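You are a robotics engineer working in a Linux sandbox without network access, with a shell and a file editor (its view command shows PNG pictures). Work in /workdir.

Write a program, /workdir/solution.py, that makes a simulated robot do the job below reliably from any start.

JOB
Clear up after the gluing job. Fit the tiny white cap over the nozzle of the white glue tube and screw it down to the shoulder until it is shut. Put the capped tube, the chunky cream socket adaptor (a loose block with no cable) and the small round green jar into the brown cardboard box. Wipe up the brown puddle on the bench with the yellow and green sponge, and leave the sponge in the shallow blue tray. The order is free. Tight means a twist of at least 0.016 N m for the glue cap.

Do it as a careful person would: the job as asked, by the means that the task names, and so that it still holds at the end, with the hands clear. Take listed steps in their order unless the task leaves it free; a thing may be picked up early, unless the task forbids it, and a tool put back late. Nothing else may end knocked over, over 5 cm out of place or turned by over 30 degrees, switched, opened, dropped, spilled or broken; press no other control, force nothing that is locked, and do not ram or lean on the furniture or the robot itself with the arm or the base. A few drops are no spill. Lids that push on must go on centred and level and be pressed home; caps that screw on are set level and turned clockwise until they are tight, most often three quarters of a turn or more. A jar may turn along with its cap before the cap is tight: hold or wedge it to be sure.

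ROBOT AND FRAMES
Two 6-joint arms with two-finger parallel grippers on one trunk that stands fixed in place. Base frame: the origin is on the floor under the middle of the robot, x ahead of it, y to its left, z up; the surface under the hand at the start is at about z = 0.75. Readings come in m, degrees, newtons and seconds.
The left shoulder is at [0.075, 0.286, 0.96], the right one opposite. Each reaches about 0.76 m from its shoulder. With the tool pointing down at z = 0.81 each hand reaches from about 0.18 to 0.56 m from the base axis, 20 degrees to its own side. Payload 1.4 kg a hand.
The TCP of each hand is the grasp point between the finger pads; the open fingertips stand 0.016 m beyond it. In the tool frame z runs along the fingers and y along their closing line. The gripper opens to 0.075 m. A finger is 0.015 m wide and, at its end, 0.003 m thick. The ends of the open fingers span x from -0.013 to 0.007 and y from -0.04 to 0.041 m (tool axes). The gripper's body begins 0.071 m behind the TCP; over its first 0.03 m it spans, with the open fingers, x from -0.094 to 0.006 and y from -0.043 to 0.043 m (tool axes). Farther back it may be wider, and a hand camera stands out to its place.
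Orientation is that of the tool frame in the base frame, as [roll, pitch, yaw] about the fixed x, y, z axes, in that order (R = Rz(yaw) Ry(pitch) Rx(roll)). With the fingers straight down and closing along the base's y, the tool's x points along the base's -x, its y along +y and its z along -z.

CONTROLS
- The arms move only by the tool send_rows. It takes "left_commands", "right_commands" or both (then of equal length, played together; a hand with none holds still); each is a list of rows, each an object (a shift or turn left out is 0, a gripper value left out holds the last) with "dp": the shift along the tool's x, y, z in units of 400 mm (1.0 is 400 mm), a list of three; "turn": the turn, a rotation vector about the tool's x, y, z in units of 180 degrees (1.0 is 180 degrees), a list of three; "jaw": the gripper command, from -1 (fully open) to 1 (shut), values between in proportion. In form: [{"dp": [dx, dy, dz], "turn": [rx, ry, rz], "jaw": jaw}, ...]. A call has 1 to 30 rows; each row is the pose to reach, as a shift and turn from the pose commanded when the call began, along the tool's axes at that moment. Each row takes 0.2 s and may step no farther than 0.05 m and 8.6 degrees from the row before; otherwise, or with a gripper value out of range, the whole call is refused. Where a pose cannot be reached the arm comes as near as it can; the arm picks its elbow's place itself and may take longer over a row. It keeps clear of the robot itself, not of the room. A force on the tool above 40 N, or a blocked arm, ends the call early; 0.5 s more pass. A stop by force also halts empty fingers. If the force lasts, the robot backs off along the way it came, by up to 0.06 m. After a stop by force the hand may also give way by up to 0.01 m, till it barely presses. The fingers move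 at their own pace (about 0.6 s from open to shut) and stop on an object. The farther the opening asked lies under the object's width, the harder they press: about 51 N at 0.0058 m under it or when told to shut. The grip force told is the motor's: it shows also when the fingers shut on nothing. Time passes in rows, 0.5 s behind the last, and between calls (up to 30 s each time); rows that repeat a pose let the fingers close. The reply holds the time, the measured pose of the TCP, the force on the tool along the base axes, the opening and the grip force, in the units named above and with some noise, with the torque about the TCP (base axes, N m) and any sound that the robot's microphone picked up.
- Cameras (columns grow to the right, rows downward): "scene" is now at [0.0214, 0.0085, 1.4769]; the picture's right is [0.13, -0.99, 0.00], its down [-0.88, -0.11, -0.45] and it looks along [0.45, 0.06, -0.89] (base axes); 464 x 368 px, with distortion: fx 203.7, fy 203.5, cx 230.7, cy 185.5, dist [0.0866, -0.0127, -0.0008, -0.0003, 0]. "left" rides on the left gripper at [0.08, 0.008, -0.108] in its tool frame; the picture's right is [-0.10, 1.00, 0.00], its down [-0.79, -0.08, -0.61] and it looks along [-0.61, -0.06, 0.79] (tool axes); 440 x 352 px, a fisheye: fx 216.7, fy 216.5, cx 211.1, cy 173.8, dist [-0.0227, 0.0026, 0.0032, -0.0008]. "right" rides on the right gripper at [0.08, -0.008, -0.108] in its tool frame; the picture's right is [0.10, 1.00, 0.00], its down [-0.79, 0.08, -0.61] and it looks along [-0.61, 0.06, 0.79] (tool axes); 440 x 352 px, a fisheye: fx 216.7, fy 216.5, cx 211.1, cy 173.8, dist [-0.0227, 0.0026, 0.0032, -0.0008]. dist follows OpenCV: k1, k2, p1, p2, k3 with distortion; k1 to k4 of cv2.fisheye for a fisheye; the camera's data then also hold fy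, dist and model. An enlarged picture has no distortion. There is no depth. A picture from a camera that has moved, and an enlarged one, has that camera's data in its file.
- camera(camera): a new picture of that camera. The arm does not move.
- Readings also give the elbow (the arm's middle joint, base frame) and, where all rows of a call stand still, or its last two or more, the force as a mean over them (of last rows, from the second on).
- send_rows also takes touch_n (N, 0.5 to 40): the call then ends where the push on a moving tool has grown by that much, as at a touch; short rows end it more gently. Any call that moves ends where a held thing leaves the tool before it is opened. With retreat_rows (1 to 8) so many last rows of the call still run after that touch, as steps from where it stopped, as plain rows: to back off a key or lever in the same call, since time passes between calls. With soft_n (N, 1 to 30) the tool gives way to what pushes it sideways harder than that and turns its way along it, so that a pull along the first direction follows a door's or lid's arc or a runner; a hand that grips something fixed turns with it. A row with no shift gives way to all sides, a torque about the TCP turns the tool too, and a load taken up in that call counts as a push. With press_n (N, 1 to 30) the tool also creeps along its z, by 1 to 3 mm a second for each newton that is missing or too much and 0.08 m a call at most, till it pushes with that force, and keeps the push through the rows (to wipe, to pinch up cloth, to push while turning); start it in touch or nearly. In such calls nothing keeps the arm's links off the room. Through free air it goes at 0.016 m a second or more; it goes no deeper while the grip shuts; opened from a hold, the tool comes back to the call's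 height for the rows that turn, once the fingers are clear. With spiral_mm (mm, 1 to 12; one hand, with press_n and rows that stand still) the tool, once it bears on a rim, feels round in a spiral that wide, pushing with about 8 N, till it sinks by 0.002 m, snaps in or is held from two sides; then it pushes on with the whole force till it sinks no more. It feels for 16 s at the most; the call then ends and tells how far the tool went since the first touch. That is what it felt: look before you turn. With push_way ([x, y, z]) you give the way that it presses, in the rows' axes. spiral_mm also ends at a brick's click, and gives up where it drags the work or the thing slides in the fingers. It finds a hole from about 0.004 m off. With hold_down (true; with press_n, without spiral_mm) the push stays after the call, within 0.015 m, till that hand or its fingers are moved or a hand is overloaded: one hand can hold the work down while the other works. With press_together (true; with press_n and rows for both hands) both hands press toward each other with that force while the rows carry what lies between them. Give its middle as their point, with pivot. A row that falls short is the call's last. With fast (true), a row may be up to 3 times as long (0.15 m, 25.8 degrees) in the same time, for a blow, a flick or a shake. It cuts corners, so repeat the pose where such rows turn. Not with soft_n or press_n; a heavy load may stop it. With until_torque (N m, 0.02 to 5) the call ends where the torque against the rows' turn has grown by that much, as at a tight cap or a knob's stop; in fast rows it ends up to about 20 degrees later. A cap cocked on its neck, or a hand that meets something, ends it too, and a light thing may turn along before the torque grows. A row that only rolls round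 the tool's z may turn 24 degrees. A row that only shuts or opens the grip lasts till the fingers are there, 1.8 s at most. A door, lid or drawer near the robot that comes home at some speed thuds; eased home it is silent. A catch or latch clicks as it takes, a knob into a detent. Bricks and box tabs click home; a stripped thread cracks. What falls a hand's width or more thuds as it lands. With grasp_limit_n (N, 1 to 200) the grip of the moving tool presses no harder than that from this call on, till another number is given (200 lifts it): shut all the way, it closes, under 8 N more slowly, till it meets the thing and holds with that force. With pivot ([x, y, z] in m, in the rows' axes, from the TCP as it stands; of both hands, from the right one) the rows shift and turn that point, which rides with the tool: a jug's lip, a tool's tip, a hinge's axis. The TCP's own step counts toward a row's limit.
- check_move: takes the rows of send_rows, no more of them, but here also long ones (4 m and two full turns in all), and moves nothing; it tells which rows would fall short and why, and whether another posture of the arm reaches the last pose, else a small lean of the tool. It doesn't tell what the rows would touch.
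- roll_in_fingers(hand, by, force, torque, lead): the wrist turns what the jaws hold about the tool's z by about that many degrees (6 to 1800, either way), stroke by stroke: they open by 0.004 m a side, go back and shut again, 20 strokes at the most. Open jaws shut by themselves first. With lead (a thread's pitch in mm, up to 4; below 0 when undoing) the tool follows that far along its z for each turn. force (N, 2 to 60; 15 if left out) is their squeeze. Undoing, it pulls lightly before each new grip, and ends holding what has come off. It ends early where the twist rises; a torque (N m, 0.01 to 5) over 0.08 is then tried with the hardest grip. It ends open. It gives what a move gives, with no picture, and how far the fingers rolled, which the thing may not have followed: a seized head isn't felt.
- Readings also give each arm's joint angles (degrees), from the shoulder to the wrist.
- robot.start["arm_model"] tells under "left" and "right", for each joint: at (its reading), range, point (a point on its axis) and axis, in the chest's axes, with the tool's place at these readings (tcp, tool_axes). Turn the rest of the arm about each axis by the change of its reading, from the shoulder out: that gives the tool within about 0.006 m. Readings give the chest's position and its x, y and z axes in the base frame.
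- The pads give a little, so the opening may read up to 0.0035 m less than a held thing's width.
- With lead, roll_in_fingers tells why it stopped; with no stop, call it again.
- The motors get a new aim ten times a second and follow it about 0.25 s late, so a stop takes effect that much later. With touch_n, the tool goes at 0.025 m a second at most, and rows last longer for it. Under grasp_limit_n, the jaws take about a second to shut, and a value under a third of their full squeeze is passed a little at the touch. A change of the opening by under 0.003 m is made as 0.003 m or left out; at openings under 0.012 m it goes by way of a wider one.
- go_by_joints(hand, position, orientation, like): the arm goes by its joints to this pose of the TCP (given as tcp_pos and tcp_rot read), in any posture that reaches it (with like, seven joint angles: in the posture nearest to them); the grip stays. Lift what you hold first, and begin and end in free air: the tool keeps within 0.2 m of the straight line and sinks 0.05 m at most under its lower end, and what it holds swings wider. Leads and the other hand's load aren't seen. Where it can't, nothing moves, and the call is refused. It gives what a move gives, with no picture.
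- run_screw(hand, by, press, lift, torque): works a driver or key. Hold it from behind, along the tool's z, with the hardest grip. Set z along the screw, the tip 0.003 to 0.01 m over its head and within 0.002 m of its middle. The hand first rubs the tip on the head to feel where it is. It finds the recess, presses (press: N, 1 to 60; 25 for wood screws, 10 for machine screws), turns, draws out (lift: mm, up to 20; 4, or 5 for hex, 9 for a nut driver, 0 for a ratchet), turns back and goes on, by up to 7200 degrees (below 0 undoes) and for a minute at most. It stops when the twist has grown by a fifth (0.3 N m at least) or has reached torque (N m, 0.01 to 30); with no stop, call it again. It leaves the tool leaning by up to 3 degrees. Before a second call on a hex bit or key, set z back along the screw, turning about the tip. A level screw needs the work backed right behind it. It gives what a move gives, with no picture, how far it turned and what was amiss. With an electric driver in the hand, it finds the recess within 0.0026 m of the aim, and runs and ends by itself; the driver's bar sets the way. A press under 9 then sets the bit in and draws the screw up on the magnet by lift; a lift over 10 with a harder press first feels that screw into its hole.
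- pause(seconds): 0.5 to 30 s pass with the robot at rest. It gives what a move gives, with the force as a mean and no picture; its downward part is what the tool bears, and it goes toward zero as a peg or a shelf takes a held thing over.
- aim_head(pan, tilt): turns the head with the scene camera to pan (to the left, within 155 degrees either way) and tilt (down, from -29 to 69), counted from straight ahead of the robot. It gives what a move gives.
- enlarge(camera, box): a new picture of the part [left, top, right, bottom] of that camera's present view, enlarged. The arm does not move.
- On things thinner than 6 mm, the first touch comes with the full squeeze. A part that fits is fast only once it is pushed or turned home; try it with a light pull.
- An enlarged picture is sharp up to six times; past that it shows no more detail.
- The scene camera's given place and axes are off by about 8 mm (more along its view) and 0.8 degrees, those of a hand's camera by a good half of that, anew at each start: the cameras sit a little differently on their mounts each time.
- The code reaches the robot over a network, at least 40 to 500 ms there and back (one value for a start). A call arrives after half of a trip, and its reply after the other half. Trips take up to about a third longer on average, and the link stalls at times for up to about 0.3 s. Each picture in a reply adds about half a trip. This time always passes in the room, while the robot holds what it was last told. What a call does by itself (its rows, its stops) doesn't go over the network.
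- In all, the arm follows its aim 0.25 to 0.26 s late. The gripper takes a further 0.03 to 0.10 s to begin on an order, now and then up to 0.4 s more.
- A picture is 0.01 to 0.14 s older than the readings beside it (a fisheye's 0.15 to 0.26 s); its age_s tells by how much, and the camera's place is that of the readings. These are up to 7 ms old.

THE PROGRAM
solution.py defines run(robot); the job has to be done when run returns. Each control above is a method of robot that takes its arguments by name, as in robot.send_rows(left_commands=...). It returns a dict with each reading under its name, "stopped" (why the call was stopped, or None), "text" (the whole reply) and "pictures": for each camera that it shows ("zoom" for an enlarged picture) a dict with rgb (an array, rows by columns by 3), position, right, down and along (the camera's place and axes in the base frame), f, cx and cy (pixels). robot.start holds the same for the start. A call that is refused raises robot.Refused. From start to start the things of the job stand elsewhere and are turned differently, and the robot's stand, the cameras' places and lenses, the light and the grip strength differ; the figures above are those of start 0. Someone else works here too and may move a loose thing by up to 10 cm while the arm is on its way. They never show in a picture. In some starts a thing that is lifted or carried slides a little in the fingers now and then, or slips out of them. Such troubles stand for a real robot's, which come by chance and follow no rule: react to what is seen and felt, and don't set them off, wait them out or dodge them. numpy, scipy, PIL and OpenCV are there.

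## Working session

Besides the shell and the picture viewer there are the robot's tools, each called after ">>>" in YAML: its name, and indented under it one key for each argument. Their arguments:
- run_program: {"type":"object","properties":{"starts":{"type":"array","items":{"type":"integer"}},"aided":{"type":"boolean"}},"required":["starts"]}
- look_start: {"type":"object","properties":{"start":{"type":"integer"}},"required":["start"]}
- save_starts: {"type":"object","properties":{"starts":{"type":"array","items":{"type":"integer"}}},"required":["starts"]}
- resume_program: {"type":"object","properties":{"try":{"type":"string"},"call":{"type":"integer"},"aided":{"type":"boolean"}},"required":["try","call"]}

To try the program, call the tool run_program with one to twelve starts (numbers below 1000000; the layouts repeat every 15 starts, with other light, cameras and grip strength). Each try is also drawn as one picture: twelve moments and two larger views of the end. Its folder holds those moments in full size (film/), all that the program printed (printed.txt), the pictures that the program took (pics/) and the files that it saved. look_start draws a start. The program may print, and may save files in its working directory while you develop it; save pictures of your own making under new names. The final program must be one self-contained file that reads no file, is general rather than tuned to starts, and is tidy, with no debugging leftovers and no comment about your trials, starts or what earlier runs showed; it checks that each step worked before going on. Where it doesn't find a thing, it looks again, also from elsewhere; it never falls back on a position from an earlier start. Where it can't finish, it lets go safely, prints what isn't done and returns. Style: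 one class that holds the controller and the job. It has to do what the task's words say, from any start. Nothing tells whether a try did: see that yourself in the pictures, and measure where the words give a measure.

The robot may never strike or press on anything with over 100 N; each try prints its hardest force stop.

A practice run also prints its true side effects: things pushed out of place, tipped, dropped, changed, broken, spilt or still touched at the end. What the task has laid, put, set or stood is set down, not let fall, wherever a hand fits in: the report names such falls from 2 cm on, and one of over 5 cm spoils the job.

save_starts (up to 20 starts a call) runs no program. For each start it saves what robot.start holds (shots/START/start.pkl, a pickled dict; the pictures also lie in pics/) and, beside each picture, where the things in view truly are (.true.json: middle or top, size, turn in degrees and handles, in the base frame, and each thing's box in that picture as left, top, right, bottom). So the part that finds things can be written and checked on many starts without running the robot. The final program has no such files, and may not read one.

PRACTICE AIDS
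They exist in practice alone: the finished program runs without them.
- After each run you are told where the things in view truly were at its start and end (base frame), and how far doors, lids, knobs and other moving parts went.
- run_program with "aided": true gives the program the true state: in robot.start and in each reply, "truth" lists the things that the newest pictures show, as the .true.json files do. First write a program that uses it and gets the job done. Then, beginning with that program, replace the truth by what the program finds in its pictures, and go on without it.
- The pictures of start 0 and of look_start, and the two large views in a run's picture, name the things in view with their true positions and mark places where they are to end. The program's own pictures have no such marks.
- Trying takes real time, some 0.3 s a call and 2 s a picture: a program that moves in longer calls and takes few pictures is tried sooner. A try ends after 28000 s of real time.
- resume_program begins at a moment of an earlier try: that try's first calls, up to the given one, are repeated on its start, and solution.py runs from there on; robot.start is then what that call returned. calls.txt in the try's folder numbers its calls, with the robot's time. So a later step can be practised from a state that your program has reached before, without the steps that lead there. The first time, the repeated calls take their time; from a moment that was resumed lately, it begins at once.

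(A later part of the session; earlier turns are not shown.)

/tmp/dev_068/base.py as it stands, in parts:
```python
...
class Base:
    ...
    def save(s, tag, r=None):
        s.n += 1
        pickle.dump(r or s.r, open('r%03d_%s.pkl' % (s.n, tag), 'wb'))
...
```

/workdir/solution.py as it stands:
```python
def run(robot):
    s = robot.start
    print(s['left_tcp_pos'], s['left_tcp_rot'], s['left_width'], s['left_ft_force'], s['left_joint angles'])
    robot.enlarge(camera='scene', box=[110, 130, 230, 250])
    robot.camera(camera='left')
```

>>> resume_program:
  try: "069_start132"
  call: 314

```text
start 132: the program ran to its end; ended at 545 s after 2 calls; force stops 0; side effects: flux/cap is still touched; adaptor is still touched; done box is still touched; picture: runs/070_start132/film.png
truly, at the start (base frame, m): screen glue tube middle [0.45, -0.109, 0.796], turned 89.0 degrees; box for repaired phones middle [0.344, 0.188, 0.78], turned 70.0 degrees; cream socket adaptor middle [0.45, -0.114, 0.769], turned 90.0 degrees; flux jar middle [0.47, 0.02, 0.762], turned 90.0 degrees; sponge middle [0.337, -0.417, 0.766]; parts tray top [0.47, -0.34, 0.751], turned 88.0 degrees; parts tray middle [0.47, -0.34, 0.759], turned 90.0 degrees; hot air heat knob middle [0.519, -0.452, 0.808], turned to -0.0 degrees (shut -120.0, open 120.0); green flux lid middle [0.47, 0.02, 0.771], turned 90.0 degrees; yellow screwdriver middle [0.563, -0.228, 0.756], turned 87.0 degrees; hot air station middle [0.595, -0.466, 0.817], turned -90.0 degrees; red screwdriver middle [0.586, -0.238, 0.756], turned 98.0 degrees; hot air station plug middle [0.56, 0.15, 0.783], turned 90.0 degrees; hot air handpiece middle [0.634, -0.388, 0.795], turned -180.0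 degrees; hot air station flex middle [0.563, -0.082, 0.757]; hot air cradle middle [0.643, -0.388, 0.78], turned 90.0 degrees
truly, at the end (base frame, m): screen glue tube middle [0.315, 0.152, 0.761], turned 158.0 degrees; box for repaired phones middle [0.345, 0.188, 0.78], turned 70.0 degrees; cream socket adaptor middle [0.328, 0.233, 0.772], turned 156.0 degrees; flux jar middle [0.389, 0.179, 0.77], turned 109.0 degrees; sponge middle [0.469, -0.336, 0.768]; parts tray top [0.469, -0.34, 0.751], turned 88.0 degrees; green flux lid middle [0.389, 0.179, 0.779], turned 109.0 degrees; glue cap middle [0.372, 0.129, 0.769], turned 80.0 degrees; hot air station plug middle [0.56, 0.15, 0.783], turned 90.0 degrees; charging hub plug middle [0.56, 0.247, 0.783], turned 90.0 degrees; black phone charger middle [0.56, 0.344, 0.792], turned 90.0 degrees; grey phone battery middle [0.595, 0.0, 0.753], turned 172.0 degrees; hot air station flex middle [0.563, -0.082, 0.757]; soldering station plug middle [0.56, 0.441, 0.783], turned 90.0 degrees; blue phone battery middle [0.655, -0.025, 0.753], turned -160.0 degrees; hot air heat knob middle [0.519, -0.452, 0.808], turned to -0.0 degrees (shut -120.0, open 120.0)
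truly, parts that move: hot air heat knob turns from -120 (shut) to 120 (open) degrees: -0 at the start, -0 to -0 on the way, -0 at the end; soldering station switch turns from 12 (shut) to -12 (open) degrees: 12 at the start, 12 to 12 on the way, 12 at the end; iron heat knob turns from -120 (shut) to 120 (open) degrees: 0 at the start, 0 to 0 on the way, 0 at the end
[0.3862, 0.176, 0.7764] [179.5, 7.7, -92.4] 0.045 [-4.6, 2.5, 3.8] [17.4, 31.1, 0.0, 113.4, 37.9, 97.3, 105.2]
```

>>> resume_program:
  try: "069_start132"
  call: 316

```text
start 132: the program ran to its end; ended at 548 s after 2 calls; force stops 0; side effects: none; picture: runs/071_start132/film.png
truly, at the start (base frame, m): screen glue tube middle [0.45, -0.109, 0.796], turned 89.0 degrees; box for repaired phones middle [0.344, 0.188, 0.78], turned 70.0 degrees; cream socket adaptor middle [0.45, -0.114, 0.769], turned 90.0 degrees; flux jar middle [0.47, 0.02, 0.762], turned 90.0 degrees; sponge middle [0.337, -0.417, 0.766]; parts tray top [0.47, -0.34, 0.751], turned 88.0 degrees; parts tray middle [0.47, -0.34, 0.759], turned 90.0 degrees; hot air heat knob middle [0.519, -0.452, 0.808], turned to -0.0 degrees (shut -120.0, open 120.0); green flux lid middle [0.47, 0.02, 0.771], turned 90.0 degrees; yellow screwdriver middle [0.563, -0.228, 0.756], turned 87.0 degrees; hot air station middle [0.595, -0.466, 0.817], turned -90.0 degrees; red screwdriver middle [0.586, -0.238, 0.756], turned 98.0 degrees; hot air station plug middle [0.56, 0.15, 0.783], turned 90.0 degrees; hot air handpiece middle [0.634, -0.388, 0.795], turned -180.0 degrees; hot air station flex middle [0.563, -0.082, 0.757]; hot air cradle middle [0.643, -0.388, 0.78], turned 90.0 degrees
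truly, at the end (base frame, m): screen glue tube middle [0.322, 0.127, 0.761], turned 169.0 degrees; box for repaired phones middle [0.341, 0.174, 0.78], turned 82.0 degrees; cream socket adaptor middle [0.309, 0.222, 0.772], turned 173.0 degrees; flux jar middle [0.382, 0.174, 0.765], turned 121.0 degrees; sponge middle [0.469, -0.336, 0.768]; parts tray top [0.469, -0.34, 0.751], turned 88.0 degrees; green flux lid middle [0.382, 0.174, 0.774], turned 121.0 degrees; glue cap middle [0.382, 0.116, 0.769], turned 91.0 degrees; hot air station plug middle [0.56, 0.15, 0.783], turned 90.0 degrees; charging hub plug middle [0.56, 0.247, 0.783], turned 90.0 degrees; black phone charger middle [0.56, 0.344, 0.792], turned 90.0 degrees; grey phone battery middle [0.595, 0.0, 0.753], turned 172.0 degrees; soldering station plug middle [0.56, 0.441, 0.783], turned 90.0 degrees; hot air station flex middle [0.563, -0.082, 0.757]; blue phone battery middle [0.655, -0.025, 0.753], turned -160.0 degrees; hot air heat knob middle [0.519, -0.452, 0.808], turned to -0.0 degrees (shut -120.0, open 120.0)
truly, parts that move: hot air heat knob turns from -120 (shut) to 120 (open) degrees: -0 at the start, -0 to -0 on the way, -0 at the end
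[0.3874, 0.1769, 0.8496] [179.7, 7.9, -92.4] 0.056 [-1.0, 1.3, -2.9] [17.3, 22.4, 0.0, 107.1, 52.9, 97.5, 105.0]
```

```bash
cd /workdir; cp /tmp/final_068.py solution.py; ls runs/070_start132/pics | tail; python3 - <<'E'
from PIL import Image
import glob
fs=[sorted(glob.glob(f'/workdir/runs/{r}_start132/pics/*_{k}.png'))[-1] for r in ('070','071') for k in ('zoom','left')]
M=Image.new('RGB',(1000,900))
for n,f in enumerate(fs): M.paste(Image.open(f).convert('RGB').resize((500,450)),(500*(n%2),450*(n//2)))
M.save('/tmp/k132.png')
E
```

```text
355_zoom.json
355_zoom.png
356_left.json
356_left.png
```

View /tmp/k132.png

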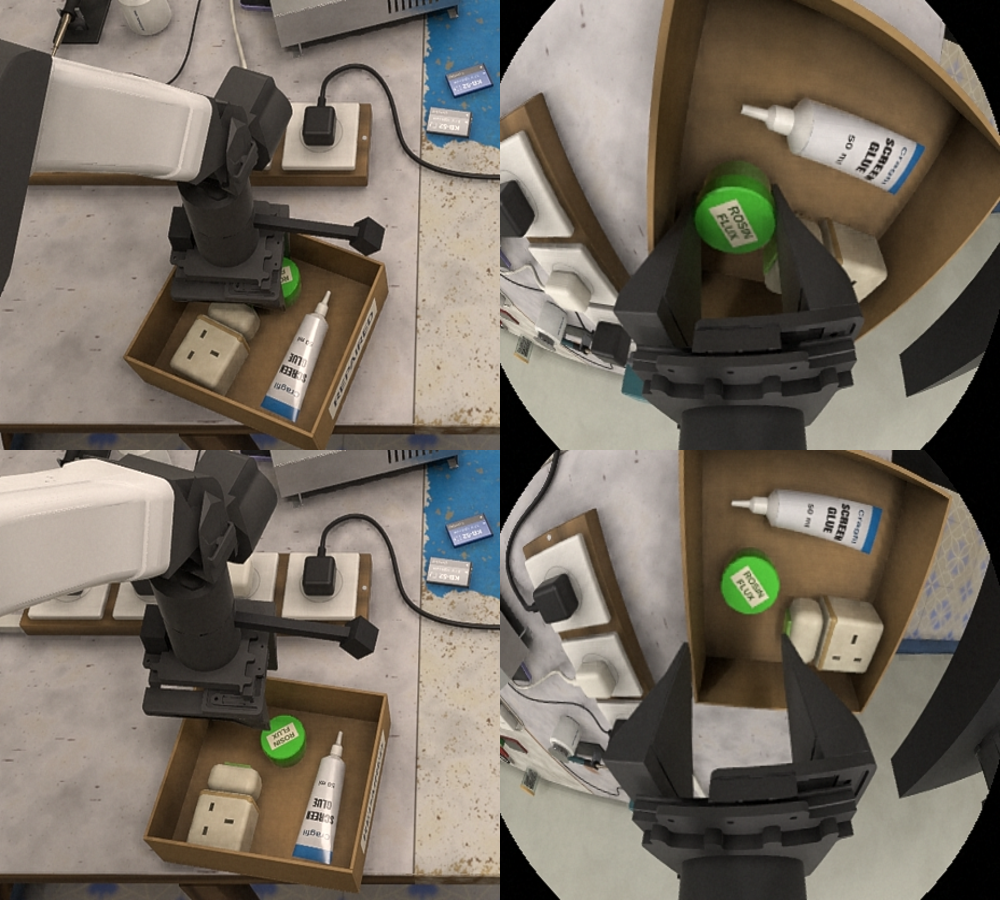

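```bash
cd /workdir; cmp solution.py runs/069_start134/solution.py && cmp solution.py runs/068_start94/solution.py && python3 -m py_compile solution.py && echo "identical to the tested file"; grep -c "^class " solution.py; grep -l "Not done" runs/06[89]_start*/printed.txt; grep -H . runs/06[89]_start*/printed.txt | cut -c1-130
```

```text
identical to the tested file
1
runs/068_start102/printed.txt:Setback: the right hand stopped: stopped in row 10 (right hand): the held thing left the tool; the c
runs/068_start103/printed.txt:Setback: the right hand stopped: stopped in row 1 (right hand): the held thing left the tool; the co
runs/068_start98/printed.txt:Setback: the left hand stopped: stopped in row 15 (left hand): the held thing left the tool; the comm
runs/068_start98/printed.txt:Setback: the adaptor is not where it was
runs/069_start108/printed.txt:Setback: the adaptor is not where it was
runs/069_start121/printed.txt:Setback: the left hand stopped: stopped in row 5 (left hand): the held thing left the tool; the comm
```

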